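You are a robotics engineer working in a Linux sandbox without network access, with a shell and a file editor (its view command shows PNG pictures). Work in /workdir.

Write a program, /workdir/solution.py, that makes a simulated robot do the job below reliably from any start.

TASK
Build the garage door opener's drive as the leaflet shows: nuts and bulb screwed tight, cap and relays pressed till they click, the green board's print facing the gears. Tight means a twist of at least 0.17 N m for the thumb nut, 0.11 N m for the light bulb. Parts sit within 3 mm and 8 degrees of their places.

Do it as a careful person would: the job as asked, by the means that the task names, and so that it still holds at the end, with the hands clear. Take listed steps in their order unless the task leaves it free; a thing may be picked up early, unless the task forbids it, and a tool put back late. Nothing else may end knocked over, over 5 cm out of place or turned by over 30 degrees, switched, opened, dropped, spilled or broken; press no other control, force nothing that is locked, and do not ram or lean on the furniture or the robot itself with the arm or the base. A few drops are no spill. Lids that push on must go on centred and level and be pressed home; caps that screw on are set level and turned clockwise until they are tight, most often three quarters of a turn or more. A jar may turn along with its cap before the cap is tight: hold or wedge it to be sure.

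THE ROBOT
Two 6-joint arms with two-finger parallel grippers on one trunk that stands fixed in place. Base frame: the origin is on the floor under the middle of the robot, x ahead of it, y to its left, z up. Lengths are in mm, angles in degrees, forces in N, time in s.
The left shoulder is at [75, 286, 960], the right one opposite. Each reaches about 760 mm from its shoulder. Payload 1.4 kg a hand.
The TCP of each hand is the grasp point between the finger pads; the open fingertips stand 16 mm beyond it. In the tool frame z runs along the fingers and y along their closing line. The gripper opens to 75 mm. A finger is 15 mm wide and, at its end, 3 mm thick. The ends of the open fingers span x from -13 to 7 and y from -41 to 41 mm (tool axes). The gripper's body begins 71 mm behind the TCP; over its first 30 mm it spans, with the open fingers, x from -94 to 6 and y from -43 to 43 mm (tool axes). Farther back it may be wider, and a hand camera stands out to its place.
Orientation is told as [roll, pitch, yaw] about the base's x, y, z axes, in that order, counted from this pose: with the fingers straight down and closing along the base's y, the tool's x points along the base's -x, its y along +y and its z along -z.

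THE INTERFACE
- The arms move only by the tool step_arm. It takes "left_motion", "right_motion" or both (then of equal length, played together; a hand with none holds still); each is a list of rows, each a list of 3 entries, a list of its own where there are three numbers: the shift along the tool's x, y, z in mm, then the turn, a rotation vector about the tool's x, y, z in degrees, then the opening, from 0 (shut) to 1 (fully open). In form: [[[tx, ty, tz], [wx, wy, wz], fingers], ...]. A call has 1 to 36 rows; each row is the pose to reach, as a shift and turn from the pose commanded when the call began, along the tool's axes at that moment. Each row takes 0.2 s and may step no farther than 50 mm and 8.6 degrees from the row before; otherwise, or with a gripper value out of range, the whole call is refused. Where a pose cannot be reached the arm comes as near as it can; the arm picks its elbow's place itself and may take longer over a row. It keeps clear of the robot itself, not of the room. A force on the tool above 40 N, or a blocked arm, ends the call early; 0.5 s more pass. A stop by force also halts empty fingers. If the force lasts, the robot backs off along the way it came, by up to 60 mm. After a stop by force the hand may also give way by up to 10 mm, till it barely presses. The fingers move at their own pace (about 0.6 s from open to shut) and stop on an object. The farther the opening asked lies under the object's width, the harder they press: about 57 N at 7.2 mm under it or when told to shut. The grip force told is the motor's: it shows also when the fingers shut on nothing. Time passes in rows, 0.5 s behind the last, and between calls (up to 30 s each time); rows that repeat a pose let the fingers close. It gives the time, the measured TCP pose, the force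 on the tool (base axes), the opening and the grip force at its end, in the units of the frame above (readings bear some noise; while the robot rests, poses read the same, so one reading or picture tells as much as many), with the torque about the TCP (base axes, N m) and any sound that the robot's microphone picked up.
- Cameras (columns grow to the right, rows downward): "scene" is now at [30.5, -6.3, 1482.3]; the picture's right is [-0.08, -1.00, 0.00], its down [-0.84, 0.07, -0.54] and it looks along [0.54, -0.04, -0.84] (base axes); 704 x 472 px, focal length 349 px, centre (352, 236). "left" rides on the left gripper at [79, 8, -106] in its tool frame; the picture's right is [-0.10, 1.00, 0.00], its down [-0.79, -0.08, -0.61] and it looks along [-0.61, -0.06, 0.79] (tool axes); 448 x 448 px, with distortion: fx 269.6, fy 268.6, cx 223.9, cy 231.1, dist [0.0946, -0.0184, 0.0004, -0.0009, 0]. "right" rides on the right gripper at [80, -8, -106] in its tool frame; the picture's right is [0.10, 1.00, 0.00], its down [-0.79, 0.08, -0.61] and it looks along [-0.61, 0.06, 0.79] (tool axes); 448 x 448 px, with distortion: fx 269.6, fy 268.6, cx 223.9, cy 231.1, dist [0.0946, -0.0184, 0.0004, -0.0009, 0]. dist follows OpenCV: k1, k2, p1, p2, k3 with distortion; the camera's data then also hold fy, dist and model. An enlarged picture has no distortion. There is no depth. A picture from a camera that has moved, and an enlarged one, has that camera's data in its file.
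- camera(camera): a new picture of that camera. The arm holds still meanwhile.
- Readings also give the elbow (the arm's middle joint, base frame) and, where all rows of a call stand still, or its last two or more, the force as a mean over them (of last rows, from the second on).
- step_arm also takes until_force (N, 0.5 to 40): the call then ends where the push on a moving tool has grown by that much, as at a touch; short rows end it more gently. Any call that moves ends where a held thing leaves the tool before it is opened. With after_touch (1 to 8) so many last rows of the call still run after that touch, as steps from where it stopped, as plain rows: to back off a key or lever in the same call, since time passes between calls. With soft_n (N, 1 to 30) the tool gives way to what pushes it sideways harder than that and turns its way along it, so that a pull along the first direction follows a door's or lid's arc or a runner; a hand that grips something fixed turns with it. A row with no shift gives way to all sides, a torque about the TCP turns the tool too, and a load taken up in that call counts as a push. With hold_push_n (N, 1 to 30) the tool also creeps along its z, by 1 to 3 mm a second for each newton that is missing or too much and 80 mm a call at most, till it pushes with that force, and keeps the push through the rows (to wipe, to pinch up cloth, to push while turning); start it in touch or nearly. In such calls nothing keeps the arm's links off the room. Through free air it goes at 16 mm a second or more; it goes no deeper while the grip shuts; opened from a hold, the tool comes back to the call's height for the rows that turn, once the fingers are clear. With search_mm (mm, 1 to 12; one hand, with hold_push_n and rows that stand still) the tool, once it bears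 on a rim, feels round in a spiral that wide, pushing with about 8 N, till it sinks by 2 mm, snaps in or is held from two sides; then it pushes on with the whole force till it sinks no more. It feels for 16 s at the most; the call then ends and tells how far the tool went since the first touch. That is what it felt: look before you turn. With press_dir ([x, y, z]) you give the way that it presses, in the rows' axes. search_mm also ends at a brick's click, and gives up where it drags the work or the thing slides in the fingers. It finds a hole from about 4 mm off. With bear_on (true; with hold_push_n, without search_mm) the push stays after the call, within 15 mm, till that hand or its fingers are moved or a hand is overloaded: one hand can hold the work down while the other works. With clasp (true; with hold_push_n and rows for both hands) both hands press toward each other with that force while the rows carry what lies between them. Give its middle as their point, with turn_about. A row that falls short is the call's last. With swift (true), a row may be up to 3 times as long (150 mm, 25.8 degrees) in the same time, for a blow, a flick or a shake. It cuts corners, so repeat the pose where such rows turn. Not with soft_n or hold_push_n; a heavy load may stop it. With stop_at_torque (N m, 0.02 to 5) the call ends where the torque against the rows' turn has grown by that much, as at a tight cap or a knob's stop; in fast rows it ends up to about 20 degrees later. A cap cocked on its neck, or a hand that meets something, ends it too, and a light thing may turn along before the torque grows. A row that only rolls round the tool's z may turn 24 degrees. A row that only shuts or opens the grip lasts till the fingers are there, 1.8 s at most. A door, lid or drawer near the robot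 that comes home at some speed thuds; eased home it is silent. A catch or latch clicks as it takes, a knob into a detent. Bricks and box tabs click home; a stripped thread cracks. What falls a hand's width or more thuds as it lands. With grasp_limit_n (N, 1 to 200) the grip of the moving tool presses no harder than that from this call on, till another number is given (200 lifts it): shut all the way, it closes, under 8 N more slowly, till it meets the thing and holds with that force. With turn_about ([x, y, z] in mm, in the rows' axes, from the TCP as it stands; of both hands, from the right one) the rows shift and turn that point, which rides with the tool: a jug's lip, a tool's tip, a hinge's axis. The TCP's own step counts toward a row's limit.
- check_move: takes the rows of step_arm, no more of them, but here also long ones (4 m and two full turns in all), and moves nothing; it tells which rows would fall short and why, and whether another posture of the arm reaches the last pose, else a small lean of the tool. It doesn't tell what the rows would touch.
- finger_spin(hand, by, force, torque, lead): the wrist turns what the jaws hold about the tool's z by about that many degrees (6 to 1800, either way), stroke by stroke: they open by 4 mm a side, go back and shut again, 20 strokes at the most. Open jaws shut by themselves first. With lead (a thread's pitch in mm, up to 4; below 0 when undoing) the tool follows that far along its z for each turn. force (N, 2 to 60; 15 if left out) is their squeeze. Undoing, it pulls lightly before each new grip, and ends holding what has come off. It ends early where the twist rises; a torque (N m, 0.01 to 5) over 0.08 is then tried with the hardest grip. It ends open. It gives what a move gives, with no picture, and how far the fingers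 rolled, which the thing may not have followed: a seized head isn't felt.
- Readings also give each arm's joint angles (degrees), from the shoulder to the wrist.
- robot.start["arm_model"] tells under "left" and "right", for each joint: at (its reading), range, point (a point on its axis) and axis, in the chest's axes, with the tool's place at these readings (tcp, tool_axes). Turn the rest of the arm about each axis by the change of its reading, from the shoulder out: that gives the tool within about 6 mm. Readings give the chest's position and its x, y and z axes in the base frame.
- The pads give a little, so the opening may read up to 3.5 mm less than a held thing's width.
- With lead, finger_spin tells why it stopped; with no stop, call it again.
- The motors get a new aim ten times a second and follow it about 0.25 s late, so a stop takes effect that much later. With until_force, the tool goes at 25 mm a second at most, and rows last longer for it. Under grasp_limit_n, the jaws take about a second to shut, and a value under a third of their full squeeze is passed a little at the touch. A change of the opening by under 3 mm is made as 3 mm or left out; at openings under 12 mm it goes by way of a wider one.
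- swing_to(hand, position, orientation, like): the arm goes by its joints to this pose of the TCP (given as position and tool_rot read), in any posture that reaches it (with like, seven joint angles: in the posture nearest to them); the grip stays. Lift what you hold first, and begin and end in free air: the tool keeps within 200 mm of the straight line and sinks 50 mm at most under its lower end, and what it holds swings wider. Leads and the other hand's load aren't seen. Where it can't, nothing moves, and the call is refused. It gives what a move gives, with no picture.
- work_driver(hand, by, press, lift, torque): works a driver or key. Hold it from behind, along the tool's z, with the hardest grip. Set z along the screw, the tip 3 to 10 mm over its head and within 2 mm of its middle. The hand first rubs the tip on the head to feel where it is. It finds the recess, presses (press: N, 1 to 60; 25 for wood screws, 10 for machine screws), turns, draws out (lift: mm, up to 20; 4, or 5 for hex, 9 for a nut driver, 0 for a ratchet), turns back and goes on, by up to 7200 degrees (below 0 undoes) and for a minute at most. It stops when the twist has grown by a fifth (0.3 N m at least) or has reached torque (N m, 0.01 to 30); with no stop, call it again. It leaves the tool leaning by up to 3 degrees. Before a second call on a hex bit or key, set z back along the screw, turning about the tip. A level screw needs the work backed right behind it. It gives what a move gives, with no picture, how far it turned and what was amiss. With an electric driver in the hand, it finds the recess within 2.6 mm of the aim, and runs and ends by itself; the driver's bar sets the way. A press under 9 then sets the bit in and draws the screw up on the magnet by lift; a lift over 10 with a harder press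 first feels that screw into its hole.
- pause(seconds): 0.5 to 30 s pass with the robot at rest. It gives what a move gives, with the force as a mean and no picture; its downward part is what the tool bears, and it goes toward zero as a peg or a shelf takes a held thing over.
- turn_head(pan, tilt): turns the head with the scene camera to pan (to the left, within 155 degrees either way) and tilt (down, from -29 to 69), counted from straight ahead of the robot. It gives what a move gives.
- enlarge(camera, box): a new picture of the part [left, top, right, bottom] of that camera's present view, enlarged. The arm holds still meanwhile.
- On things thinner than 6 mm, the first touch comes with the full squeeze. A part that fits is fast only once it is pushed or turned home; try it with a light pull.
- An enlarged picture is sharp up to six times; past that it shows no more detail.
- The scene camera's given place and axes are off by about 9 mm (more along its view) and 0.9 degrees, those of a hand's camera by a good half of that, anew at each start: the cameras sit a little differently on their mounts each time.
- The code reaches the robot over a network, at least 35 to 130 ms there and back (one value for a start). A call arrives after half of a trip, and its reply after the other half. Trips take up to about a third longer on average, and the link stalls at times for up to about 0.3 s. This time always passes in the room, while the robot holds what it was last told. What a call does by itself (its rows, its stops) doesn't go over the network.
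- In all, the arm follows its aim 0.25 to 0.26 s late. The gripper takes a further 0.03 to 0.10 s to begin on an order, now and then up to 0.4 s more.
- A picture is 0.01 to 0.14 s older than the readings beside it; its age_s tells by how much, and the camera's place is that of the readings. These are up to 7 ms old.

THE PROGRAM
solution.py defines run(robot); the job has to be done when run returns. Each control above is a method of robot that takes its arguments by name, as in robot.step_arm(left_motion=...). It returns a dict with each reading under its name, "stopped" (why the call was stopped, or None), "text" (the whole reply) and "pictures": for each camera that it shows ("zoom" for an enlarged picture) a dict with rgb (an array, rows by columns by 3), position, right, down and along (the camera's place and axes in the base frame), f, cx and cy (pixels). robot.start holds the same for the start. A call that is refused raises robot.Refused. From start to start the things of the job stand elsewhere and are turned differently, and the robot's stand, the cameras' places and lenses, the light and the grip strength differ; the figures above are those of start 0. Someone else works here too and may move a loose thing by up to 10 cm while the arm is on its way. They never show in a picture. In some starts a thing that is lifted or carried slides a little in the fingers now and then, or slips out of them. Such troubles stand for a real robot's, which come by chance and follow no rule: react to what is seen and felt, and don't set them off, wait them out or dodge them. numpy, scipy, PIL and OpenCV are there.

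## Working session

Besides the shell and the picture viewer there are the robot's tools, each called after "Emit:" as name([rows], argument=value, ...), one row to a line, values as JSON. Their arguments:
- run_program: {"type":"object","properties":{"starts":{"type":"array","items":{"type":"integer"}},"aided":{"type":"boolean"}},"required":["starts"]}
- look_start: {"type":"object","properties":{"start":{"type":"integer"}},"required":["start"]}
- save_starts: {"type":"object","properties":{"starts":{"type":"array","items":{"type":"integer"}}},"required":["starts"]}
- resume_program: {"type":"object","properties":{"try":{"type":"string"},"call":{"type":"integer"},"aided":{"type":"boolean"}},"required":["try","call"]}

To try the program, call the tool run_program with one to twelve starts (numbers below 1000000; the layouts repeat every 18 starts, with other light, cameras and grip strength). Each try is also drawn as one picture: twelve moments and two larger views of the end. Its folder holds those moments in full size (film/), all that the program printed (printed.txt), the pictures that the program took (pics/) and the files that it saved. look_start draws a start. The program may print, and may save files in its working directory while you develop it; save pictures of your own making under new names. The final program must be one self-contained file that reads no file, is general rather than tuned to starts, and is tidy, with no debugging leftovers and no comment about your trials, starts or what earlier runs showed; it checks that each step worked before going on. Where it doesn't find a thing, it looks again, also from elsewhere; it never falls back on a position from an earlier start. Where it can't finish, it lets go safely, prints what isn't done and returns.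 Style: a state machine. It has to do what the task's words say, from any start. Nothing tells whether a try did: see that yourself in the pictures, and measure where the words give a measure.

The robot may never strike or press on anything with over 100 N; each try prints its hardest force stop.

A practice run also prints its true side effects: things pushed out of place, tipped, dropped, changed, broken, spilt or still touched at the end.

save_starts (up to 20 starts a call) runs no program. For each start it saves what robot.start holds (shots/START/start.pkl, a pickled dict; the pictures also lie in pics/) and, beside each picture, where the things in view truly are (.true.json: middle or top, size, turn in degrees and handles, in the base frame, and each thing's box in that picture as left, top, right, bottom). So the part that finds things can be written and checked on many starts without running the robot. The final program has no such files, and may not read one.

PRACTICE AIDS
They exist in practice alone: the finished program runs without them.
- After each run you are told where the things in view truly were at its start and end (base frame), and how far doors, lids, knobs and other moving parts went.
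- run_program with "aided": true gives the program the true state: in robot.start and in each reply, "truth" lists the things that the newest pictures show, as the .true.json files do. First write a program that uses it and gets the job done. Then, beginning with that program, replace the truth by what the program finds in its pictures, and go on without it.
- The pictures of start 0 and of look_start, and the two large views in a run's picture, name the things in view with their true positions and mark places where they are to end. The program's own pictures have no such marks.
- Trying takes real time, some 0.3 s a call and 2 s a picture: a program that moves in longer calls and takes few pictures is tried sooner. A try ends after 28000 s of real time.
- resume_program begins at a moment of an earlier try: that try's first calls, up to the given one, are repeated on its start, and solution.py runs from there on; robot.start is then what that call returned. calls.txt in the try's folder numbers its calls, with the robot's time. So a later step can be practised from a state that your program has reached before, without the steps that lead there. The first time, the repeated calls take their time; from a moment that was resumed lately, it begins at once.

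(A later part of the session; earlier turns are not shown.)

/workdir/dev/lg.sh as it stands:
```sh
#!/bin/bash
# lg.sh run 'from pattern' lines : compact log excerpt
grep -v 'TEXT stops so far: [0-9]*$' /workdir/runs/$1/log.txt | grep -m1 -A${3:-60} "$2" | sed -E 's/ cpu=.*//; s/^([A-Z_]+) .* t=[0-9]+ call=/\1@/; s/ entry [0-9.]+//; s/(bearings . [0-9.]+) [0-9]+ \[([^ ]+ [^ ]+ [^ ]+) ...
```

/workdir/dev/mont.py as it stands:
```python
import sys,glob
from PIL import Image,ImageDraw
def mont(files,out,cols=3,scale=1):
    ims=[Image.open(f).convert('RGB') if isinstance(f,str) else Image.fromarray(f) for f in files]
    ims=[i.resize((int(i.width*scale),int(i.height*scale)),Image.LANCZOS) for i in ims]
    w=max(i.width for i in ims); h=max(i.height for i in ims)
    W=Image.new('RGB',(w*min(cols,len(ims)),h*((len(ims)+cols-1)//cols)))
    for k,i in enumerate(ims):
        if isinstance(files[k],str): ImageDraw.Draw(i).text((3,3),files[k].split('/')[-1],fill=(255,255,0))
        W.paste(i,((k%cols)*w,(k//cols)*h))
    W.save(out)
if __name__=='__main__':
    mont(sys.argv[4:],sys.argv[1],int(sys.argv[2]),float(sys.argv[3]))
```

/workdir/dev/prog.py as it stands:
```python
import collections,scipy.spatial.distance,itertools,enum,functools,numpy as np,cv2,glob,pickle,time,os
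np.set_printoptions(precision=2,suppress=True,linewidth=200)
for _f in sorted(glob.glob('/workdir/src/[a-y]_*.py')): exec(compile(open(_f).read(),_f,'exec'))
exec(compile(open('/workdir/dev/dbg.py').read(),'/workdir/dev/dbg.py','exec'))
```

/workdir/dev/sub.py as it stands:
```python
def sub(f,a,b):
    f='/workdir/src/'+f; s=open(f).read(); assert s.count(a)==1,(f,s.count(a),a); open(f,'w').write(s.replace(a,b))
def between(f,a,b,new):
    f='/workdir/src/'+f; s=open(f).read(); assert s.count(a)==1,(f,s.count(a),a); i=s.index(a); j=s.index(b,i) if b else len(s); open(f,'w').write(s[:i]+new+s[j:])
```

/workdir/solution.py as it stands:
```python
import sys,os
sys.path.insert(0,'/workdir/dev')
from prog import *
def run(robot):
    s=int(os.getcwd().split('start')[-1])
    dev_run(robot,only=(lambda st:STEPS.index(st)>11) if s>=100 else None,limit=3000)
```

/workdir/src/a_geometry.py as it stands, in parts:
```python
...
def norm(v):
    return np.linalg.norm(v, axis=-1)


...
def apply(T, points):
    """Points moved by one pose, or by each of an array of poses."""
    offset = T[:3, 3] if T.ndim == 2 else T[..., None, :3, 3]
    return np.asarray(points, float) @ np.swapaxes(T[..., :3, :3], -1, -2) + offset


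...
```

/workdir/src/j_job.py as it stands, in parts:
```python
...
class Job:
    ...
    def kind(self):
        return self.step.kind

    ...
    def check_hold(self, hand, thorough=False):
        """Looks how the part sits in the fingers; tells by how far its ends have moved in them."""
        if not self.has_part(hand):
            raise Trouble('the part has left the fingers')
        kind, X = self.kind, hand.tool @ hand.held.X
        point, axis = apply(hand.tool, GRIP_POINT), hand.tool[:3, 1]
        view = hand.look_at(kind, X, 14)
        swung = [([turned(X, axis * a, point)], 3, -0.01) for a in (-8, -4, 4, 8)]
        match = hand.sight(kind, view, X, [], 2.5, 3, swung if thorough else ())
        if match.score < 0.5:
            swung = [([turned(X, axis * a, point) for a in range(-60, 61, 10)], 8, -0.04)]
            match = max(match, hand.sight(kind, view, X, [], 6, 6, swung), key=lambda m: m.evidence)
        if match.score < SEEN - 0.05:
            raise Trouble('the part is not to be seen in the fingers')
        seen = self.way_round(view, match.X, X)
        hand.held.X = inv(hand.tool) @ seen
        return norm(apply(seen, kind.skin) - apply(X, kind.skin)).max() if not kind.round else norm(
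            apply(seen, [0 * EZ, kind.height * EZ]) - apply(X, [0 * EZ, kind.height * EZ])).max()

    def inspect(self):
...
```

```bash
cd /workdir/dev; export OMP_NUM_THREADS=1; ls /tmp/W_*; (nohup python -u plans.py 008_start{0..8} > /tmp/p1.txt 2>&1 &); (nohup python -u plans.py 011_start{9..17} > /tmp/p2.txt 2>&1 &); sleep 560; cat /tmp/p1.txt /tmp/p2.txt | cut -c1-400
```

```text
/tmp/W_008_start0.pkl
/tmp/W_008_start1.pkl
/tmp/W_008_start2.pkl
/tmp/W_008_start3.pkl
/tmp/W_008_start4.pkl
/tmp/W_008_start5.pkl
/tmp/W_008_start6.pkl
/tmp/W_011_start10.pkl
/tmp/W_011_start11.pkl
/tmp/W_011_start12.pkl
/tmp/W_011_start13.pkl
/tmp/W_011_start14.pkl
/tmp/W_011_start9.pkl
008_start0 52 bushing:l20=11 plate:l40H=24 bushing:l30=13 <l120@30> <r120@30> board:r50=22 t relay:r50=12 d relay:r90H=18 bulb:r130H=15 <l60@40>
008_start1 47 bushing:l170H=28 <l135@0> umb nut:r40=9 <l135@0> board:r-10H=42 pacitor:l-60=12 t relay:r-90H=17 d relay:r90H=18 bulb:r120H=13 <l135@10>
008_start2 49 bushing:l30=13 plate:l-30=10 bushing:l160H=27 <l120@40> <r120@30> cap:r150H=17 board:r30H=29 t relay:r50=11 d relay:r-50=13 <l45@40>
008_start3 33 bushing:l20=11 bushing:l20=12 <l135@20> <r120@30> t relay:l120H=20 d relay:r50=26 bulb:r-90H=22 <l75@30>
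008_start4 36 bushing:l60=15 <l135@0> <l135@10> board:r50=21 t relay:r-90H=17 d relay:r130H=18 bulb:r-90H=19 <l135@20>
008_start5 27 bushing:r20=11 plate:l-40=17 bushing:l40=14 <r105@30> <r135@10> board:r30H=28 t relay:r-50=14 d relay:r90H=28 <r30@40>
008_start6 28 bushing:l20=11 bushing:l30=13 <l135@40> <r120@50> board:r50=22 t relay:r50=12 d relay:r110H=29 bulb:r-80H=49 <l60@30>
7 17 chassis [ 0.5 -7.1 -7.5 -0.6] board d[ 9. -2. -4.] t0/1; relay? [ 432. -328.  759.] t90; cap d[ 5. -2. -4.] t0/0; drive gear d[-10.  -1.  -1.] t180/0; bulb? [ 620. -486.  786.] t0
008_start7 35 bushing:r0=10 ve gear:l150H=17 plate:l50H=24 bushing:r30=14 <r120@30> <r135@10> board:r20=22 t relay:r100H=19 d relay:r-80H=20 <r75@30>
8 17 chassis [ 9.5 -7.1  5.6 -0.6] board d[ 6. -2. -2.] t0/1; relay? [ 428. -359.  761.] t90; bulb? [ 617. -436.  788.] t0; capacitor d[-8. -1.  0.] t90/90
008_start8 30 bushing:l30=13 bushing:l-50=20 <l120@30> <r135@10> board:r30H=28 t relay:r50=11 d relay:r110H=22 <l45@30>
011_start9 52 <l135@0> <l135@0> board:r60H=41 t relay:r-90H=17 d relay:r100H=20 bulb:r60=9 <l135@0>
011_start10 51 ve gear:l170H=18 bushing:l160H=27 <l135@10> <l135@20> board:r30H=42 t relay:r-90H=18 d relay:r90H=19 bulb:r130H=22 <l120@30>
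011_start11 45 bushing:l20=11 bushing:l30=13 <l135@30> <r120@40> cap:r160H=19 board:r40=19 t relay:r50=11 d relay:r100H=20 <l60@40>
011_start12 35 bushing:l30=13 bushing:l30=13 <l135@30> <r135@10> board:r30H=28 t relay:r-50=16 d relay:r90H=28 <l75@30>
011_start13 33 bushing:l170H=27 <l135@10> umb nut:r50=9 <l135@30> board:r-10H=53 t relay:r50=14 d relay:r50=11 bulb:r30H=38 <l120@30>
011_start14 33 bushing:l-10=11 <l135@10> <l135@20> board:r30H=49 t relay:r90H=18 d relay:r100H=19 bulb:r50=13 <l135@30>
15 17 chassis [ 17.1  -0.3 -10.    0.5] relay? [ 479. -286.  760.] t90; bulb? [ 616. -385.  788.] t0
011_start15 38 bushing:l30=13 plate:l40=10 bushing:l160H=27 <l120@40> umb nut:r-80H=22 <r120@40> t relay:r100H=20 d relay:r100H=23 <l45@40>
16 17 chassis [  3.1   6.4 -11.9   0.8] bulb? [ 565. -385.  786.] t0; capacitor d[-9.  3.  8.] t0/0; spacer? [568. 266. 785.] t0
011_start16 34 bushing:l20=11 plate:l40H=24 bushing:l30=13 <l120@30> <r135@30> board:r30=23 t relay:r-90H=18 d relay:r90H=18 <l60@40>
17 17 chassis [ 13.2 -10.3 -14.4  -0.2] board d[ 6. -1. -2.] t0/1; relay? [ 526. -365.  760.] t90; bulb? [ 644. -302.  759.] t79; capacitor d[-7.  0.  0.] t90/90
011_start17 34 bushing:l-10=12 <l135@10> <l135@20> cap:r150H=18 board:r20H=42 t relay:r110H=16 d relay:r-80H=20 bulb:r110H=16 <l105@30>
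```

```bash
cd /workdir/dev; python - <<'E'
from sub import *
sub('j_job.py',"""        return norm(apply(seen, kind.skin) - apply(X, kind.skin)).max() if not kind.round else norm(
            apply(seen, [0 * EZ, kind.height * EZ]) - apply(X, [0 * EZ, kind.height * EZ])).max()
""","""        ends = [0 * EZ, kind.height * EZ] if kind.round else kind.skin
        return norm(apply(seen, ends) - apply(X, ends)).max()
""")
E
sed -i 's/limit=3000/limit=5400/' ../solution.py; tail -2 ../runs/013_start3/log.txt; grep '^[A-Z]' ../runs/013_start3/log.txt | tail -1; df -h /workdir | tail -1; du -sh ../runs
```

```text
   turn 26 h 0.02 sq 64 59.20 23.20 [-2.0 3.0 -0.0] -0.68 0.59 -2.90 | [10.0 -2.0 -1.0] -0.78 0.21 -0.50 | [20.0 -3.0 1.0] -2.40 0.43 -2.20 | 
   LATE
SCREW first thumb nut t=551 call=386 cpu=116
/dev/vda        252G  9.1G   73G  12% /
7.6G	../runs
```

Emit:
run_program(starts=[18,19,20,24,27,28,30,33])

```text
start 18: the program ran to its end; ended at 1980 s after 1274 calls; force stops 0; side effects: none; picture: runs/014_start18/film.png
truly, at the start (base frame, mm): opener chassis middle [517.0, -11.0, 788.0], turned -117.0 degrees; flanged bushing middle [370.0, 202.0, 760.0], turned 38.0 degrees; flanged bushing middle [385.0, 343.0, 760.0], turned 45.0 degrees; drive shaft middle [564.0, 337.0, 804.0], turned -90.0 degrees; drive gear middle [444.0, 180.0, 766.0], turned 90.0 degrees; limit gear middle [363.0, 400.0, 751.0], turned 9.0 degrees; long spacer middle [564.0, 193.0, 787.0], turned -90.0 degrees; bearing plate middle [480.0, 305.0, 763.0], turned -90.0 degrees; chain sprocket middle [351.0, -423.0, 755.0], turned -4.0 degrees; start capacitor middle [592.0, -226.0, 786.0], turned -142.0 degrees; logic board middle [557.0, -317.0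, 780.0], turned -94.0 degrees; thumb nut middle [392.0, -328.0, 759.0], turned 97.0 degrees; thumb nut middle [482.0, -254.0, 759.0], turned 25.0 degrees; shaft cap middle [578.0, -418.0, 759.0], turned 18.0 degrees; motor relay middle [364.0, -280.0, 762.0], turned -168.0 degrees; motor relay middle [439.0, -384.0, 762.0], turned 69.0 degrees
truly, at the end (base frame, mm): opener chassis middle [518.0, -6.0, 788.0], turned -117.0 degrees; flanged bushing middle [533.0, 36.0, 818.0], turned 29.0 degrees; flanged bushing middle [534.0, 36.0, 761.0], turned 33.0 degrees; drive gear middle [534.0, 36.0, 794.0], turned 77.0 degrees; limit gear middle [492.0, 57.0, 791.0], turned -54.0 degrees; long spacer middle [514.0, -3.0, 782.0], turned -23.0 degrees; long spacer middle [553.0, 75.0, 782.0], turned -71.0 degrees; bearing plate middle [533.0, 36.0, 819.0], turned 63.0 degrees; chain sprocket middle [533.0, 36.0, 835.0], turned 132.0 degrees; start capacitor middle [460.0, -6.0, 782.0], turned 171.0 degrees; logic board middle [591.0, -19.0, 775.0], turned -110.0 degrees; thumb nut middle [553.0, 76.0, 829.0], turned 24.0 degrees; thumb nut middle [514.0, -3.0, 829.0], turned -24.0 degrees; shaft cap middle [533.0, 36.0, 851.0], turned 97.0 degrees; motor relay middle [439.0, -47.0, 771.0], turned -117.0 degrees; motor relay middle [424.0, -78.0, 771.0], turned -116.0 degrees
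failed: ['board'] troubles: 4

start 19: the program ran to its end; ended at 1952 s after 1162 calls; force stops 0; side effects: none; picture: runs/014_start19/film.png
truly, at the start (base frame, mm): opener chassis middle [485.0, 142.0, 788.0], turned -86.0 degrees; flanged bushing middle [424.0, 328.0, 760.0], turned -88.0 degrees; flanged bushing middle [349.0, 367.0, 748.0], turned -70.0 degrees; drive shaft middle [587.0, 478.0, 804.0], turned -88.0 degrees; drive gear middle [508.0, 337.0, 766.0], turned -88.0 degrees; limit gear middle [398.0, 518.0, 759.0], turned 0.0 degrees; bearing plate middle [504.0, 443.0, 763.0], turned -88.0 degrees; chain sprocket middle [376.0, -199.0, 760.0], turned -67.0 degrees; start capacitor middle [543.0, -3.0, 765.0], turned -32.0 degrees; logic board middle [560.0, -155.0, 780.0], turned -90.0 degrees; thumb nut middle [607.0, -273.0, 750.0], turned -169.0 degrees; thumb nut middle [389.0, -122.0, 759.0], turned 94.0 degrees; shaft cap middle [488.0, -196.0, 759.0], turned 71.0 degrees; motor relay middle [441.0, -141.0, 762.0], turned -146.0 degrees; motor relay middle [451.0, -239.0, 762.0], turned -146.0 degrees; light bulb middle [642.0, -237.0, 759.0], turned -56.0 degrees
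truly, at the end (base frame, mm): opener chassis middle [479.0, 145.0, 788.0], turned -83.0 degrees; flanged bushing middle [469.0, 188.0, 761.0], turned -172.0 degrees; flanged bushing middle [468.0, 189.0, 818.0], turned -8.0 degrees; drive shaft middle [469.0, 189.0, 801.0], turned -170.0 degrees; drive gear middle [469.0, 189.0, 794.0], turned -38.0 degrees; limit gear middle [422.0, 183.0, 791.0], turned -20.0 degrees; long spacer middle [474.0, 145.0, 782.0], turned -133.0 degrees; long spacer middle [462.0, 232.0, 782.0], turned -157.0 degrees; bearing plate middle [468.0, 189.0, 819.0], turned -83.0 degrees; chain sprocket middle [468.0, 189.0, 835.0], turned 19.0 degrees; start capacitor middle [431.0, 112.0, 782.0], turned -84.0 degrees; logic board middle [543.0, 178.0, 775.0], turned -83.0 degrees; thumb nut middle [474.0, 145.0, 829.0], turned 176.0 degrees; thumb nut middle [463.0, 232.0, 829.0], turned 11.0 degrees; shaft cap middle [469.0, 189.0, 851.0], turned 32.0 degrees; motor relay middle [441.0, 33.0, 771.0], turned -83.0 degrees
failed: ['bulb'] troubles: 5

start 20: the program ran to its end; ended at 1795 s after 1064 calls; force stops 0; side effects: none; picture: runs/014_start20/film.png
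truly, at the start (base frame, mm): opener chassis middle [536.0, -65.0, 788.0], turned -92.0 degrees; flanged bushing middle [386.0, 163.0, 748.0], turned 28.0 degrees; flanged bushing middle [501.0, 249.0, 760.0], turned 134.0 degrees; drive shaft middle [634.0, 285.0, 804.0], turned -92.0 degrees; drive gear middle [545.0, 150.0, 766.0], turned -92.0 degrees; limit gear middle [493.0, 350.0, 751.0], turned 42.0 degrees; long spacer middle [631.0, 213.0, 787.0], turned -92.0 degrees; long spacer middle [629.0, 141.0, 787.0], turned -92.0 degrees; bearing plate middle [549.0, 256.0, 763.0], turned -92.0 degrees; chain sprocket middle [479.0, -440.0, 760.0], turned 99.0 degrees; start capacitor middle [673.0, -313.0, 775.0], turned -120.0 degrees; thumb nut middle [458.0, -232.0, 752.0], turned 2.0 degrees; thumb nut middle [416.0, -309.0, 759.0], turned -26.0 degrees; shaft cap middle [547.0, -202.0, 747.0], turned 180.0 degrees; motor relay middle [543.0, -449.0, 762.0], turned -91.0 degrees; light bulb middle [614.0, -433.0, 789.0], turned -90.0 degrees
truly, at the end (base frame, mm): opener chassis middle [536.0, -65.0, 788.0], turned -92.0 degrees; flanged bushing middle [532.0, -20.0, 818.0], turned 7.0 degrees; drive shaft middle [532.0, -21.0, 801.0], turned -138.0 degrees; drive gear middle [532.0, -21.0, 794.0], turned -48.0 degrees; limit gear middle [486.0, -18.0, 791.0], turned 75.0 degrees; long spacer middle [535.0, 24.0, 782.0], turned -49.0 degrees; long spacer middle [531.0, -64.0, 782.0], turned -79.0 degrees; bearing plate middle [532.0, -20.0, 819.0], turned -92.0 degrees; chain sprocket middle [532.0, -20.0, 835.0], turned 88.0 degrees; start capacitor middle [483.0, -89.0, 782.0], turned 163.0 degrees; logic board middle [604.0, -43.0, 775.0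], turned -92.0 degrees; thumb nut middle [531.0, -64.0, 829.0], turned 165.0 degrees; thumb nut middle [534.0, 24.0, 829.0], turned -90.0 degrees; shaft cap middle [532.0, -21.0, 851.0], turned -13.0 degrees; motor relay middle [479.0, -169.0, 772.0], turned -92.0 degrees; motor relay middle [481.0, -135.0, 771.0], turned -93.0 degrees
failed: ['bulb'] troubles: 5

start 24: the program ran to its end; ended at 1600 s after 1039 calls; force stops 2, the hardest at 40 N; side effects: none; picture: runs/014_start24/film.png
truly, at the start (base frame, mm): opener chassis middle [542.0, -19.0, 788.0], turned -84.0 degrees; flanged bushing middle [438.0, 165.0, 760.0], turned -94.0 degrees; flanged bushing middle [482.0, 326.0, 760.0], turned -48.0 degrees; drive shaft middle [614.0, 337.0, 804.0], turned -90.0 degrees; drive gear middle [530.0, 199.0, 766.0], turned -90.0 degrees; limit gear middle [417.0, 360.0, 763.0], turned 108.0 degrees; long spacer middle [614.0, 265.0, 787.0], turned -90.0 degrees; long spacer middle [614.0, 193.0, 787.0], turned -90.0 degrees; bearing plate middle [530.0, 305.0, 763.0], turned -90.0 degrees; chain sprocket middle [429.0, -401.0, 760.0], turned -168.0 degrees; start capacitor middle [710.0, -259.0, 757.0], turned -85.0 degrees; logic board middle [616.0, -296.0, 780.0], turned -85.0 degrees; thumb nut middle [432.0, -190.0, 750.0], turned 74.0 degrees; thumb nut middle [544.0, -234.0, 759.0], turned 56.0 degrees; shaft cap middle [487.0, -228.0, 759.0], turned -74.0 degrees; motor relay middle [427.0, -252.0, 762.0], turned 148.0 degrees
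truly, at the end (base frame, mm): opener chassis middle [542.0, -13.0, 788.0], turned -85.0 degrees; flanged bushing middle [534.0, 32.0, 818.0], turned -10.0 degrees; flanged bushing middle [534.0, 33.0, 761.0], turned -55.0 degrees; drive shaft middle [533.0, 32.0, 801.0], turned -146.0 degrees; drive gear middle [533.0, 32.0, 794.0], turned -112.0 degrees; limit gear middle [487.0, 28.0, 791.0], turned -37.0 degrees; long spacer middle [537.0, -12.0, 782.0], turned -55.0 degrees; long spacer middle [530.0, 76.0, 782.0], turned -128.0 degrees; bearing plate middle [533.0, 31.0, 819.0], turned -86.0 degrees; chain sprocket middle [534.0, 32.0, 835.0], turned -148.0 degrees; start capacitor middle [492.0, -42.0, 782.0], turned 46.0 degrees; logic board middle [589.0, 16.0, 769.0], turned -86.0 degrees; thumb nut middle [530.0, 76.0, 829.0], turned -49.0 degrees; thumb nut middle [537.0, -12.0, 836.0], turned 78.0 degrees; shaft cap middle [533.0, 32.0, 851.0], turned -69.0 degrees; motor relay middle [496.0, -88.0, 771.0], turned -86.0 degrees
failed: ['second thumb nut', 'board', 'bulb'] troubles: 11

start 27: the program ran to its end; ended at 1707 s after 1005 calls; force stops 0; side effects: none; picture: runs/014_start27/film.png
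truly, at the start (base frame, mm): opener chassis middle [465.0, 167.0, 788.0], turned -4.0 degrees; flanged bushing middle [385.0, 331.0, 760.0], turned -97.0 degrees; flanged bushing middle [414.0, 420.0, 760.0], turned 30.0 degrees; drive shaft middle [570.0, 486.0, 804.0], turned -89.0 degrees; drive gear middle [514.0, 321.0, 766.0], turned 73.0 degrees; limit gear middle [602.0, 554.0, 751.0], turned -8.0 degrees; long spacer middle [571.0, 414.0, 787.0], turned -89.0 degrees; long spacer middle [573.0, 342.0, 787.0], turned -89.0 degrees; bearing plate middle [486.0, 452.0, 763.0], turned -89.0 degrees; chain sprocket middle [465.0, -274.0, 760.0], turned 47.0 degrees; start capacitor middle [598.0, -95.0, 786.0], turned -133.0 degrees; logic board middle [569.0, -167.0, 780.0], turned -86.0 degrees; thumb nut middle [428.0, -184.0, 759.0], turned -63.0 degrees; thumb nut middle [354.0, -107.0, 750.0], turned -150.0 degrees; shaft cap middle [523.0, -104.0, 759.0], turned -3.0 degrees; motor relay middle [411.0, -103.0, 762.0], turned 9.0 degrees
truly, at the end (base frame, mm): opener chassis middle [465.0, 167.0, 788.0], turned -4.0 degrees; flanged bushing middle [419.0, 165.0, 818.0], turned -36.0 degrees; drive shaft middle [419.0, 166.0, 801.0], turned -93.0 degrees; drive gear middle [419.0, 165.0, 794.0], turned -31.0 degrees; limit gear middle [416.0, 119.0, 791.0], turned 39.0 degrees; long spacer middle [463.0, 162.0, 782.0], turned -64.0 degrees; long spacer middle [375.0, 168.0, 782.0], turned -50.0 degrees; bearing plate middle [419.0, 165.0, 819.0], turned -4.0 degrees; chain sprocket middle [419.0, 166.0, 835.0], turned 49.0 degrees; start capacitor middle [486.0, 113.0, 782.0], turned -116.0 degrees; logic board middle [445.0, 236.0, 775.0],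 turned -4.0 degrees; thumb nut middle [463.0, 162.0, 829.0], turned -64.0 degrees; thumb nut middle [375.0, 169.0, 829.0], turned -123.0 degrees; shaft cap middle [419.0, 166.0, 851.0], turned -8.0 degrees; motor relay middle [566.0, 107.0, 771.0], turned -5.0 degrees; motor relay middle [532.0, 110.0, 771.0], turned -5.0 degrees
failed: [] troubles: 1

start 28: the program ran to its end; ended at 1981 s after 1229 calls; force stops 0; side effects: none; picture: runs/014_start28/film.png
truly, at the start (base frame, mm): opener chassis middle [505.0, 16.0, 788.0], turned -100.0 degrees; flanged bushing middle [370.0, 328.0, 748.0], turned 135.0 degrees; flanged bushing middle [498.0, 440.0, 748.0], turned -91.0 degrees; drive shaft middle [614.0, 387.0, 804.0], turned -90.0 degrees; drive gear middle [530.0, 249.0, 766.0], turned -90.0 degrees; limit gear middle [418.0, 416.0, 763.0], turned 114.0 degrees; long spacer middle [614.0, 315.0, 787.0], turned -90.0 degrees; long spacer middle [614.0, 243.0, 787.0], turned -90.0 degrees; bearing plate middle [530.0, 355.0, 763.0], turned -90.0 degrees; chain sprocket middle [454.0, -362.0, 760.0], turned -91.0 degrees; start capacitor middle [701.0, -208.0, 757.0], turned 90.0 degrees; logic board middle [610.0, -255.0, 780.0], turned -90.0 degrees; thumb nut middle [459.0, -217.0, 759.0], turned -85.0 degrees; thumb nut middle [577.0, -309.0, 759.0], turned -76.0 degrees; shaft cap middle [526.0, -376.0, 752.0], turned 1.0 degrees; motor relay middle [517.0, -191.0, 762.0], turned -113.0 degrees
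truly, at the end (base frame, mm): opener chassis middle [508.0, 18.0, 788.0], turned -101.0 degrees; flanged bushing middle [512.0, 63.0, 818.0], turned 175.0 degrees; flanged bushing middle [511.0, 63.0, 761.0], turned -119.0 degrees; drive shaft middle [512.0, 63.0, 801.0], turned 175.0 degrees; drive gear middle [512.0, 63.0, 794.0], turned -109.0 degrees; limit gear middle [466.0, 72.0, 791.0], turned 161.0 degrees; long spacer middle [503.0, 20.0, 782.0], turned -42.0 degrees; long spacer middle [520.0, 106.0, 782.0], turned -132.0 degrees; bearing plate middle [512.0, 63.0, 819.0], turned -102.0 degrees; chain sprocket middle [512.0, 63.0, 835.0], turned -57.0 degrees; start capacitor middle [452.0, 3.0, 782.0], turned 29.0 degrees; logic board middle [579.0, 29.0, 775.0], turned -101.0 degrees; thumb nut middle [520.0, 106.0, 835.0], turned 4.0 degrees; thumb nut middle [503.0, 20.0, 829.0], turned 140.0 degrees; shaft cap middle [512.0, 63.0, 851.0], turned 120.0 degrees; motor relay middle [442.0, -43.0, 771.0], turned 79.0 degrees
failed: ['first thumb nut', 'bulb'] troubles: 8

start 30: the program ran to its end; ended at 1789 s after 1134 calls; force stops 0; side effects: none; picture: runs/014_start30/film.png
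truly, at the start (base frame, mm): opener chassis middle [508.0, -90.0, 788.0], turned -85.0 degrees; flanged bushing middle [554.0, 131.0, 760.0], turned -86.0 degrees; flanged bushing middle [467.0, 240.0, 760.0], turned -108.0 degrees; drive shaft middle [614.0, 287.0, 804.0], turned -90.0 degrees; drive gear middle [398.0, 279.0, 763.0], turned -85.0 degrees; limit gear middle [524.0, 364.0, 751.0], turned -156.0 degrees; long spacer middle [614.0, 215.0, 787.0], turned -90.0 degrees; long spacer middle [614.0, 143.0, 787.0], turned -90.0 degrees; bearing plate middle [530.0, 255.0, 763.0], turned -90.0 degrees; chain sprocket middle [439.0, -450.0, 760.0], turned 175.0 degrees; start capacitor middle [695.0, -376.0, 775.0], turned -62.0 degrees; logic board middle [610.0, -355.0, 780.0], turned -90.0 degrees; thumb nut middle [548.0, -453.0, 759.0], turned -135.0 degrees; thumb nut middle [561.0, -404.0, 759.0], turned 134.0 degrees; shaft cap middle [451.0, -273.0, 759.0], turned -139.0 degrees; motor relay middle [452.0, -318.0, 762.0], turned -94.0 degrees
truly, at the end (base frame, mm): opener chassis middle [508.0, -90.0, 788.0], turned -85.0 degrees; flanged bushing middle [499.0, -45.0, 761.0], turned -131.0 degrees; flanged bushing middle [499.0, -46.0, 818.0], turned -90.0 degrees; drive shaft middle [499.0, -45.0, 801.0], turned -141.0 degrees; drive gear middle [499.0, -45.0, 794.0], turned -11.0 degrees; limit gear middle [453.0, -50.0, 791.0], turned 153.0 degrees; long spacer middle [496.0, -2.0, 782.0], turned -129.0 degrees; long spacer middle [504.0, -89.0, 782.0], turned -55.0 degrees; bearing plate middle [499.0, -45.0, 819.0], turned -85.0 degrees; chain sprocket middle [499.0, -46.0, 835.0], turned 178.0 degrees; start capacitor middle [459.0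, -121.0, 782.0], turned -102.0 degrees; logic board middle [574.0, -59.0, 775.0], turned -85.0 degrees; thumb nut middle [503.0, -89.0, 829.0], turned -172.0 degrees; thumb nut middle [496.0, -2.0, 829.0], turned 128.0 degrees; shaft cap middle [499.0, -45.0, 851.0], turned -148.0 degrees; motor relay middle [466.0, -200.0, 771.0], turned -85.0 degrees
failed: [] troubles: 2

start 33: the program ran to its end; ended at 2423 s after 1510 calls; force stops 0; side effects: none; picture: runs/014_start33/film.png
truly, at the start (base frame, mm): opener chassis middle [533.0, -45.0, 788.0], turned -90.0 degrees; flanged bushing middle [425.0, 109.0, 748.0], turned -61.0 degrees; flanged bushing middle [504.0, 410.0, 748.0], turned 168.0 degrees; drive shaft middle [614.0, 337.0, 804.0], turned -90.0 degrees; drive gear middle [530.0, 199.0, 766.0], turned -90.0 degrees; limit gear middle [479.0, 351.0, 763.0], turned 34.0 degrees; long spacer middle [614.0, 265.0, 787.0], turned -90.0 degrees; long spacer middle [614.0, 193.0, 787.0], turned -90.0 degrees; bearing plate middle [530.0, 305.0, 763.0], turned -90.0 degrees; chain sprocket middle [405.0, -240.0, 758.0], turned -26.0 degrees; start capacitor middle [640.0, -229.0, 786.0], turned 177.0 degrees; logic board middle [610.0, -305.0, 780.0], turned -90.0 degrees; thumb nut middle [395.0, -321.0, 752.0], turned 93.0 degrees; thumb nut middle [468.0, -326.0, 759.0], turned 89.0 degrees; shaft cap middle [448.0, -398.0, 759.0], turned 95.0 degrees; motor relay middle [470.0, -227.0, 762.0], turned 65.0 degrees
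truly, at the end (base frame, mm): opener chassis middle [572.0, 94.0, 788.0], turned -127.0 degrees; flanged bushing middle [594.0, 133.0, 818.0], turned -52.0 degrees; flanged bushing middle [595.0, 134.0, 761.0], turned -128.0 degrees; drive shaft middle [595.0, 134.0, 801.0], turned -174.0 degrees; drive gear middle [595.0, 133.0, 794.0], turned -88.0 degrees; limit gear middle [557.0, 162.0, 791.0], turned 71.0 degrees; long spacer middle [621.0, 169.0, 782.0], turned -96.0 degrees; long spacer middle [568.0, 98.0, 782.0], turned -82.0 degrees; bearing plate middle [594.0, 133.0, 819.0], turned -127.0 degrees; chain sprocket middle [594.0, 133.0, 835.0], turned 8.0 degrees; start capacitor middle [514.0, 105.0, 782.0], turned 65.0 degrees; logic board middle [641.0, 73.0, 775.0], turned -127.0 degrees; thumb nut middle [568.0, 98.0, 829.0], turned -11.0 degrees; thumb nut middle [621.0, 169.0, 829.0], turned -1.0 degrees; shaft cap middle [594.0, 134.0, 851.0], turned 81.0 degrees; motor relay middle [467.0, 40.0, 771.0], turned -127.0 degrees
late at bulb
failed: ['first thumb nut'] troubles: 8
```

```bash
cd /workdir/runs; for s in 18 19 20 24 27 28 30 33; do echo "== $s"; awk '/^[A-Z_]+ .*call=/{c=$(NF-1)} /!!/{print c,$0}' 014_start$s/log.txt | cut -c1-150; grep '^[A-Z]' 014_start$s/log.txt | tail -1; done
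```

```text
== 18
call=890    !! board: the part does not sit in its place
call=902    !! board: the part is no longer where it was
call=927    !! board: the left arm cannot reach that far
call=928    !! not done: board, capacitor, first relay, second relay, bulb
call=1120    !! bulb: the chassis is not to be seen
call=1273    !! the drive is built
FINISH bulb t=1975 call=1273 cpu=166
== 19
call=683    !! cap: the right arm was stopped: stopped in row 5 (right hand): the arm was blocked; the commanded pose is now the measured one
call=757    !! board: the part does not go in
call=1134    !! bulb: the part does not sit in its place
call=1152    !! bulb: the left arm has fallen short
call=1159    !! bulb: the left arm was stopped: stopped in row 14 (left hand): the held thing left the tool; the commanded pose is now the measured on
call=1160    !! not done: bulb
call=1162    !! the drive is built
FINISH bulb t=1952 call=1162 cpu=180
== 20
call=799    !! cap: the left arm was stopped: stopped in row 5 (left hand): the arm was blocked; the commanded pose is now the measured one
call=806    !! cap: the fingers did not close on the part
call=1044    !! bulb: the chassis is not to be seen
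call=1048    !! bulb: the chassis is not to be seen
call=1055    !! bulb: the chassis is not to be seen
call=1058    !! not done: bulb
call=1064    !! the drive is built
FINISH bulb t=1795 call=1064 cpu=186
== 24
call=346    !! upper bushing: the part does not sit in its place
call=581    !! second thumb nut: the right arm was stopped: stopped in row 7 (right hand): the force on the tool passed its limit at 40 N (the reading
call=586    !! second thumb nut: the right arm was stopped: stopped in row 5 (right hand): the force on the tool passed its limit at 40 N (the reading
call=606    !! second thumb nut: the part is no longer where it was
call=609    !! not done: second thumb nut, sprocket, cap, board, capacitor, first relay, second relay, bulb
call=616    !! sprocket: the part is no longer where it was
call=740    !! board: the part is not to be seen in its place
call=753    !! board: the part is not to be seen
call=769    !! board: the part is not to be seen
call=784    !! not done: board, capacitor, first relay, second relay, bulb
call=977    !! bulb: the right arm was stopped: stopped in row 10 (right hand): the held thing left the tool; the commanded pose is now the measured o
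call=999    !! bulb: the left hand finds no free way
call=1032    !! bulb: the chassis is not to be seen
call=1036    !! not done: bulb
call=1039    !! the drive is built
FINISH bulb t=1600 call=1039 cpu=226
== 27
call=677    !! board: the right arm was stopped: stopped in row 6 (right hand): the held thing left the tool; the commanded pose is now the measured o
call=1004    !! the drive is built
FINISH bulb t=1702 call=1004 cpu=167
== 28
call=132    !! limit gear: the part is no longer where it was
call=187    !! drive gear: the left arm was stopped: stopped in row 6 (left hand): the held thing left the tool; the commanded pose is now the measure
call=426    !! first thumb nut: the fingers did not close on the part
call=474    !! first thumb nut: the right arm cannot reach that far
call=539    !! first thumb nut: the right arm cannot reach that far
call=573    !! not done: first thumb nut, second thumb nut, sprocket, cap, board, capacitor, first relay, second relay, bulb
call=1111    !! bulb: the part is not to be seen on its thread
call=1179    !! bulb: the part is not to be seen on its thread
call=1207    !! bulb: the part is not to be seen on its thread
call=1226    !! not done: bulb
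call=1229    !! the drive is built
FINISH bulb t=1981 call=1229 cpu=201
== 30
call=125    !! limit gear: the part is no longer where it was
call=785    !! board: the part does not go in
call=1133    !! the drive is built
FINISH bulb t=1784 call=1133 cpu=152
== 33
call=58    !! lower bushing: the left arm was stopped: stopped in row 6 (left hand): the held thing left the tool; the commanded pose is now the measu
call=327    !! upper bushing: the fingers did not close on the part
call=387    !! upper bushing: the part does not sit in its place
call=450    !! first thumb nut: the right arm cannot reach that far
call=469    !! first thumb nut: the left arm was stopped: stopped in row 5 (left hand): the held thing left the tool; the commanded pose is now the me
call=594    !! first thumb nut: the left arm has fallen short
call=603    !! not done: first thumb nut, second thumb nut, sprocket, cap, board, capacitor, first relay, second relay, bulb
call=1110    !! bulb: the chassis is not to be seen
call=1135    !! bulb: the part does not screw home
SCREW bulb t=1852 call=1135 cpu=214
```

View /workdir/runs/014_start30/film.png

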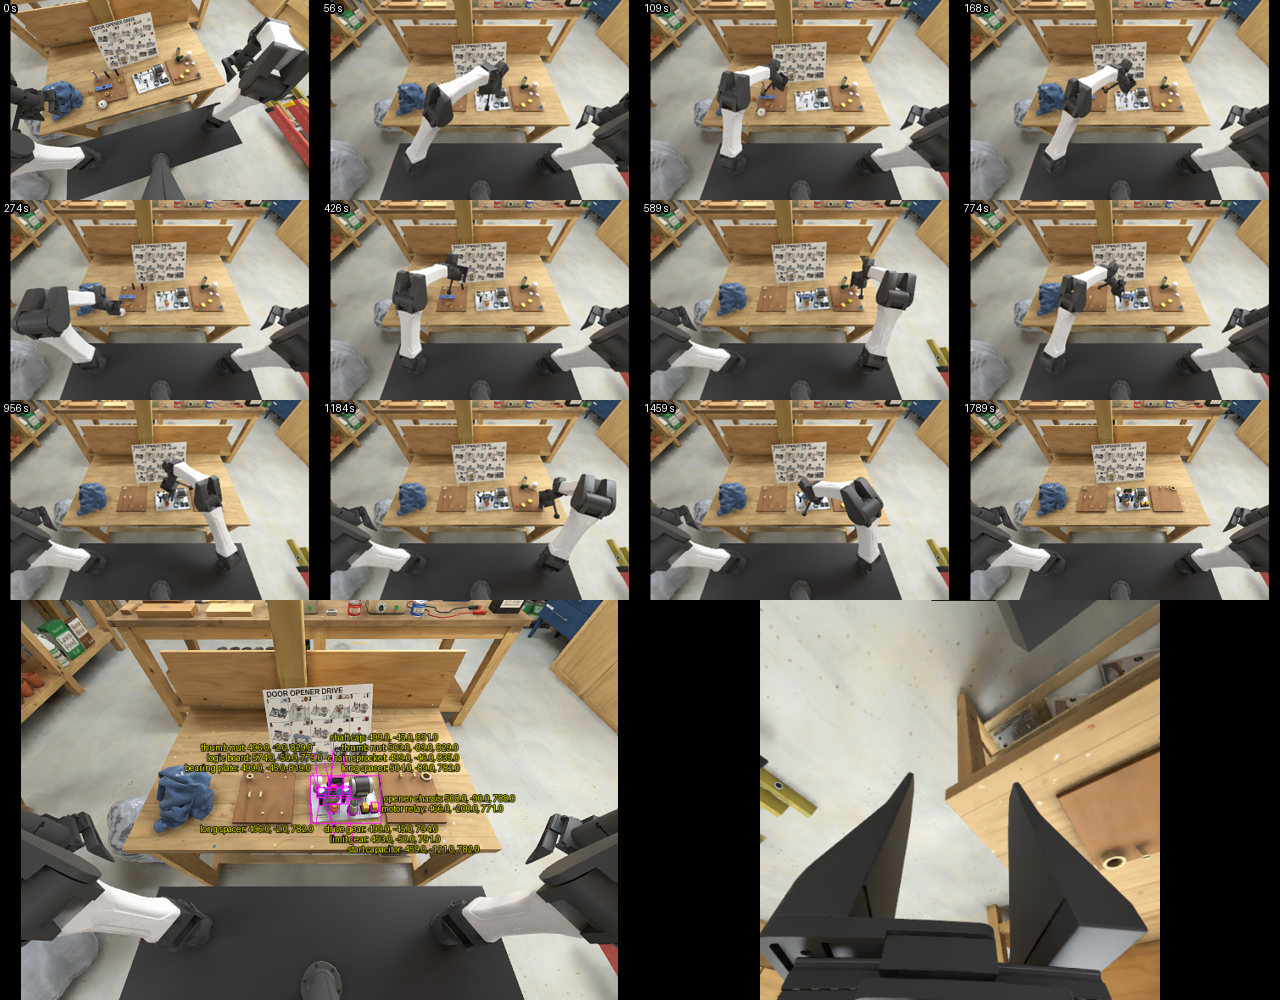

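```bash
cd /workdir; dev/lg.sh 014_start30 '^CARRY bulb' 150 | cut -c1-2500; dev/lg.sh 014_start27 '^SCREW first' 70 | cut -c1-2500
```

```text
CARRY@1019 | #221 bearings r 0.73 [-1.0 0.3 -1.6] | #222 sight r 0.61 141 [0.03 0.05 -0.13] turn 0.10 
INSERT@1022 | #223 bearings r 0.63 [-2.1 -0.1 2.1] | aligned 0 [1.2 -0.7 23.5] | lowered 0 [-2.3 1.2 13.7] | lag r [-0.0 -0.7 -1.1 2.0 0.1 0.1] | lowered 0 [-1.1 -0.2 9.0] 
RELEASE@1029 
VERIFY@1032 | #224 bearings r 0.76 [1.1 0.9 -1.8] | #225 sight r 0.57 120 [0.54 0.17 0.02] turn 1.50 | verify 0.57 [0.0 1.0 9.4] [0.1 9.4 1.5] 
SCREW@1035 | screwing left [90.0 30.0] 30.00 | #226 bearings l 0.74 [0.1 -1.7 0.3] | #227 bearings l 0.73 [-0.97 0.23 0.19] | #228 sight l 0.63 94 [1.1 0.1 -0.8] turn 3.00 | height 9.25 0.00 0.08 | stroke 14 [0.05] [0.24 0.75 -0.93 -0.01 -0.06 -0.03] | stroke 14 [0.08] [0.18 0.05 0.03 -0.21 -0.32 -0.15] | stroke 14 [0.07] [0.20 -0.26 0.41 -0.37 -0.44 -0.25] | stroke 14 [0.08] [0.20 0.09 -0.18 -0.09 -0.40 -0.33] | stroke 14 [0.08] [0.14 0.04 0.02 -0.27 -0.25 -0.12] | #229 bearings l 0.74 [-0.60 0.19 0.74] | #230 sight l 0.58 90 [0.2 0.1 -3.4] turn 0.60 | height 5.99 0.08 0.08 | stroke 14 [0.09] [0.24 -0.05 -0.09 -0.09 -0.35 -0.40] | stroke 14 [0.06] [0.15 0.26 -0.45 0.03 -0.26 -0.19] | stroke 14 [0.09] [0.29 -0.05 -0.16 -0.05 -0.19 -0.01] | stroke 14 [0.04] [0.24 -0.05 0.18 -0.50 -0.19 -0.18] | stroke 14 [0.07] [0.17 -0.14 0.11 -0.05 -0.32 0.02] | lag l [-0.1 0.6 -1.2 0.7 -0.3 0.0] | #231 bearings l 0.70 [-0.16 0.82 0.39] | #232 sight l 0.60 85 [0.2 0.0 -3.0] turn 1.10 | height 3.07 0.09 0.08 | stroke 14 [0.08] [0.15 -0.10 -0.05 0.14 -0.33 -0.31] | stroke 14 [0.05] [0.22 0.30 -0.63 0.25 -0.24 -0.09] | lag l [0.3 0.5 -1.2 0.6 -0.3 -0.1] | stroke 14 [0.09] [0.3 0.5 -1.2 0.6 -0.3 -0.1] | stroke 14 [0.05] [0.22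 -0.24 0.39 -0.52 -0.11 -0.27] | stroke 14 [0.26] [0.15 -0.41 0.90 -0.67 -0.21 -0.19] | lag l [-0.1 -0.3 1.1 -0.8 -0.2 -0.1] | #233 bearings l 0.73 [-0.68 -0.44 0.30] | #234 sight l 0.62 78 [-0.2 -0.1 -2.9] turn 0.90 | height 0.10 0.26 0.08 
VERIFY@1130 | #235 bearings l 0.70 [0.4 -0.5 -1.5] | #236 sight l 0.72 99 [0.79 -0.16 -0.80] turn 3.00 | verify 0.72 [0.06 -0.68 -0.04] [0.2 -0.0 1.1] 
NEXT@1133 
FINISH@1133 | !! the drive is built 

SCREW@351 | screwing left [360.0 225.0] 0.00 | #90 bearings l 0.76 [-0.18 0.95 0.49] | #91 bearings l 0.77 [0.43 0.13 0.25] | #92 sight l 0.64 114 [-0.69 0.29 0.65] turn 3.30 | height 7.38 0.00 0.08 | stroke 44 [0.01] [0.03 0.11 -0.18 0.01 -0.14 -0.38] | stroke 44 [0.08] [0.03 0.06 -0.10 -0.15 -0.18 -0.18] | stroke 44 [0.03] [0.02 -0.33 0.27 -0.32 -0.11 -0.10] | stroke 44 [0.05] [-0.04 0.06 -0.02 -0.09 -0.12 0.05] | stroke 44 [0.04] [0.01 -0.12 0.18 0.01 -0.07 0.00] | #93 bearings l 0.77 [-0.6 -1.4 -0.5] | #94 sight l 0.67 114 [-0.3 0.1 -1.8] turn 0.20 | height 5.08 0.08 0.04 | stroke 44 [0.01] [-0.04 -0.07 -0.01 0.04 -0.11 -0.30] | stroke 44 [0.09] [-0.02 -0.04 0.09 -0.30 -0.13 -0.38] | stroke 44 [0.04] [-0.03 0.09 -0.09 -0.07 -0.20 -0.09] | stroke 44 [0.06] [-0.02 -0.23 0.15 -0.27 -0.09 -0.28] | stroke 44 [0.07] [-0.00 -0.18 0.13 -0.20 -0.12 -0.16] | #95 bearings l 0.75 [0.05 -0.11 0.06] | #96 sight l 0.66 114 [-0.4 0.0 -1.8] turn 0.30 | height 2.75 0.09 0.05 | stroke 44 [0.04] [-0.10 0.10 -0.06 -0.11 -0.17 -0.32] | stroke 44 [0.04] [0.10 -0.11 -0.05 -0.19 -0.05 -0.22] | stroke 44 [0.07] [0.03 0.15 -0.24 0.03 -0.17 -0.39] | stroke 44 [0.05] [-0.13 0.13 -0.13 -0.10 -0.25 -0.05] | stroke 44 [0.04] [0.05 -0.12 -0.08 -0.18 -0.14 0.02] | #97 bearings l 0.76 [-0.12 -0.06 -0.30] | #98 sight l 0.65 114 [-0.1 0.1 -2.1] turn 0.30 | height 0.38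 0.07 0.05 | stroke 44 [0.07 0.06 0.05 0.10] [0.03 -0.07 -0.00 -0.07 -0.19 -0.13] | #99 bearings l 0.77 [0.09 0.19 0.57] | #100 sight l 0.66 114 [-0.42 -0.00 0.06] turn 0.20 | height -0.12 0.10 0.05 | stroke 44 [0.29 0.33 0.50 0.23] [0.05 0.16 -0.20 0.14 -0.15 0.10] | #101 bearings l 0.76 [-0.39 -0.09 -0.42] | #102 sight l 0.67 114 [-0.40 0.18 0.58] turn 0.20 | height -0.15 0.50 0.05 
VERIFY@454 | #103 bearings l 0.77 [0.63 0.47 0.09] | #104 sight l 0.63 108 [0.09 -0.07 -0.51] turn 3.20 | verify 0.63 [0.12 0.27 -0.58] [0.1 -0.6 2.0] 
NEXT@457 
LOCATE@457 | chassis 0.74 [-0.17 -0.12 0.00 0.00 -0.00 0.06] 
STUDY@461 | #105 sight r 0.66 122 [1.0 1.3 -0.2] turn 1.60 
APPROACH@464 | #106 sight r 0.61 127 [1.7 -0.7 -0.0] turn 0.70 | pick right 4.32 lean 40 width 25 39 seat 3.07 tilt 0.99 [433.5 -175.6 762.7] | #107 sight r 0.62 133 [-0.34 0.47 -0.19] turn 0.10 
GRASP@470 | reached [0.85 0.47 0.56] | closed 23.60 25 [1.1 0.5 1.0] 
INSPECT@474 | #108 sight r 0.61 133 [0.90 0.46 0.38] turn 0.30 | seat cost 2.70 0.00 held [7.7 0.0 20.6] [-0.64 -0.00 -0.77] 
CARRY@475 | #109 bearings r 0.66 [3.0 -1.1 -0.6] | #110 sight r 0.63 133 [-1.0 -1.6 0.5] turn 0.20 
INSERT@478 | #111 bearings r 0.68 [0.04 -0.05 0.09] | aligned 0 [0.2 0.7 21.6] | lowered 0 [1.3 0.2 11.8] | lowered 0 [0.7 1.7 6.5] 
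RELEASE@484 
VERIFY@487 | #112 bearings r 0.68 [0.3 1.4 -0.0] | #113 sight r 0.57 134 [1.8 2.9 0.3] turn 1.30 | verify 0.57 [-0.1 0.0 8.5] [0.2 8.5 1.3] 
SCREW@490 
```

```bash
cd /workdir; dev/lg.sh 014_start20 '^NEXT second relay' 100 | cut -c1-700;  dev/lg.sh 014_start19 '^CARRY bulb' 100 | cut -c1-900
```

```text
NEXT@1025 
LOCATE@1025 | chassis 0.70 [-0.09 0.01 -0.00 -0.00 -0.00 0.01] 
STUDY@1029 | #218 sight r 0.69 133 [-0.7 1.5 2.5] turn 0.70 
APPROACH@1032 | #219 sight r 0.72 131 [-0.2 -1.0 0.9] turn 0.80 | pick right 2.14 lean 40 width 45.00 59.00 seat 1.31 tilt 0.61 [604.1 -428.1 795.8] | #220 sight r 0.63 124 [-0.62 -0.85 -0.97] turn 0.20 
GRASP@1038 | reached [3.7 0.5 2.1] | closed 42.50 45.00 [2.7 -0.3 1.8] | lag r [-0.2 0.0 1.2 -0.7 0.4 0.1] 
INSPECT@1043 | #221 sight r 0.61 135 [0.1 0.8 1.6] turn 0.30 | seat cost 1.35 0.00 held [29.8 0.8 46.6] [-0.65 -0.01 -0.76] 
CARRY@1044 | #222 bearings r 0.67 [2.8 1.6 -2.0] | #223 bearings r 0.67 [2.7 1.5 -1.4] | !! bulb: the chassis is not to be seen 
RECOVER@1047 
INSPECT@1047 | #224 sight r 0.48 135 [1.00 0.33 0.17] turn 3.80 | #225 sight r 0.48 134 [0.94 0.30 0.18] turn 4.60 | seat cost 1.12 0.00 held [27.0 0.8 48.7] [-0.60 -0.01 -0.80] 
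CARRY@1048 | #226 bearings r 0.44 [3.5 4.8 -4.8] | #227 bearings r 0.37 [3.6 0.1 -10.5] | !! bulb: the chassis is not to be seen 
RECOVER@1051 
INSPECT@1051 | #228 sight r 0.45 134 [-0.86 -0.37 0.28] turn 5.00 | #229 sight r 0.46 133 [-0.93 -0.42 0.30] turn 5.30 | seat cost 1000.82 0.00 held [24.8 1.7 49.7] [-0.53 -0.03 -0.85] 
HANDOVER@1052 | #230 sight r 0.59 135 [-0.21 0.12 -0.17] turn 6.50 
INSPECT@1054 | #231 sight r 0.64 136 [-0.10 0.02 -0.08] turn 2.80 | seat cost 1.36 0.00 held [30.1 0.7 46.1] [-0.65 -0.00 -0.76] 
CARRY@1055 | #232 bearings r 0.72 [5.0 2.5 -2.6] | #233 bearings r 0.97 [-8.9 -5.1 7.6] | !! bulb: the chassis is not to be seen 
FINISH@1058 | !! not done: bulb 
NEXT@1064 
FINISH@1064 | !! the drive is built 

CARRY@1060 | #239 bearings l 0.73 [-0.2 -1.9 1.1] | #240 sight l 0.59 133 [-0.03 -0.37 0.36] turn 0.50 
INSERT@1063 | lag l [0.1 0.5 -1.2 0.7 0.6 0.4] | #241 bearings l 0.71 [-0.07 0.36 0.36] | aligned 0 [2.2 1.7 27.1] | lowered 0 [-0.8 -1.2 13.2] | lag l [-0.1 -1.2 -0.2 1.2 -0.2 -0.0] | lowered 0 [-0.4 0.1 9.1] 
RELEASE@1070 
VERIFY@1073 | #242 bearings l 0.68 [0.25 -0.22 -0.14] | #243 sight l 0.79 96 [-0.02 0.26 0.14] turn 0.20 | verify 0.79 [-0.1 0.0 9.7] [0.0 9.7 0.2] 
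SCREW@1076 | screwing left [465.0 330.0] 10.00 | #244 bearings l 0.73 [0.4 0.2 1.4] | #245 bearings l 0.70 [-1.3 -1.1 0.2] | #246 sight l 0.60 134 [0.18 -0.19 -1.00] turn 0.10 | height 8.82 0.00 0.08 | stroke 14 [0.03] [-0.13 -0.19 0.12 -0.06 -0.07 -0.04] | stroke 14 [0.08] [-0.17 0.01 -0.43 -0.02 0.01 -0.30] | stroke 14 [0.02] [-0.10 0.31 -0.13 0.36 -0.05 -0.07] | stroke 14 [0.07] [-0.21 -0.14 -0.53 0.37 -0.17 -0.34] | stroke 14 [-0.02] [-0.14 0.34 -0.27 0.22 -0.03 -0.51] | #247 bearings l 0.71 [0.15 0.77 -0.79] | #248 sight l 0.59 123 [-2.0 -1.0 -5.6] turn 8.90 | height 0.82 0.08 0.05 | stroke 14 [0.06 0.06 0.07 0.04] [-0.17 0.14 -0.10 0.45 0.00 -0.15] | #249 bearings l 0.72 [0.52 0.41 -0.11] | #250 sight l 0.62 121 [-2.1 -0.6 0.5] turn 1.30 | height -1.20 0.07 0.05 | stroke 14 [0.05 0.13 0.36 0.40] [-0.18 -0.10 -0.01 0.41 -0.06 -0.19] | #251 bearings l 0.71 [-0.78 -0.13 0.53] | #252 s
VERIFY@1134 | #253 bearings l 0.73 [0.36 -0.28 0.74] | #254 sight l 0.74 123 [-1.9 -0.8 3.6] turn 3.20 | verify 0.74 [1.1 -5.8 -1.4] [0.5 -1.8 8.6] | #255 bearings l 0.62 [1.7 -2.5 -0.1] | #256 sight l 0.55 128 [-3.9 2.1 3.2] turn 13.70 | verify 0.55 [-6.7 -14.4 0.4] [3.4 -1.9 20.2] | #257 bearings l 0.66 [-1.1 2.9 -0.7] | #258 sight l 0.63 117 [-0.8 -0.0 1.8] turn 7.50 | verify 0.63 [2.5 -3.8 -0.6] [0.8 -0.8 6.4] | !! bulb: the part does not sit in its place 
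APPROACH@1145 | #259 sight l 0.75 123 [0.04 0.46 0.09] turn 1.20 | #260 bearings l 0.68 [1.1 -1.8 0.9] | pick left 0.48 lean 20 width 45.00 59.00 seat 0.33 tilt 7.84 [534.4 243.7 801.5] | #261 sight l 0.71 124 [0.24 -0.43 0.85] turn 0.80 
GRASP@1152 | reached [1.6 1.7 3.4] | closed 43.50 45.00 [1.4 -0.1 2.7] | lag l [0.6 3.7 1.9 -0.8 -0.3 2.3] | !! bulb: the left arm has fallen short 
RECOVER@1158 
INSPECT@1158 | #262 sight l 0.59 135 [1.2 1.4 -3.2] turn 3.90 | seat cost 0.21 0.00 held [12.0 -1.6 60.4] [-0.27 0.03 -0.96] 
CARRY@1159 | TEXT stops so far: 1 / stopped in row 14 (left hand): the held thing left the tool; the commanded pose is now the measured one | !! bulb: the left arm was stopped: stopped in row 14 (left hand): the held thing left the tool; the commanded pose is now the meas 
FINISH@1160 | !! not done: bulb 
NEXT@1162 
FINISH@1162 | !! the drive is built 
```

```bash
cd /workdir/dev; python mont.py /tmp/m.png 4 0.8 ../runs/014_start20/dbg/{222,226,232,224}.jpg ../runs/014_start19/dbg/{246,248,254,256}.jpg
```

```text
(no output)
```

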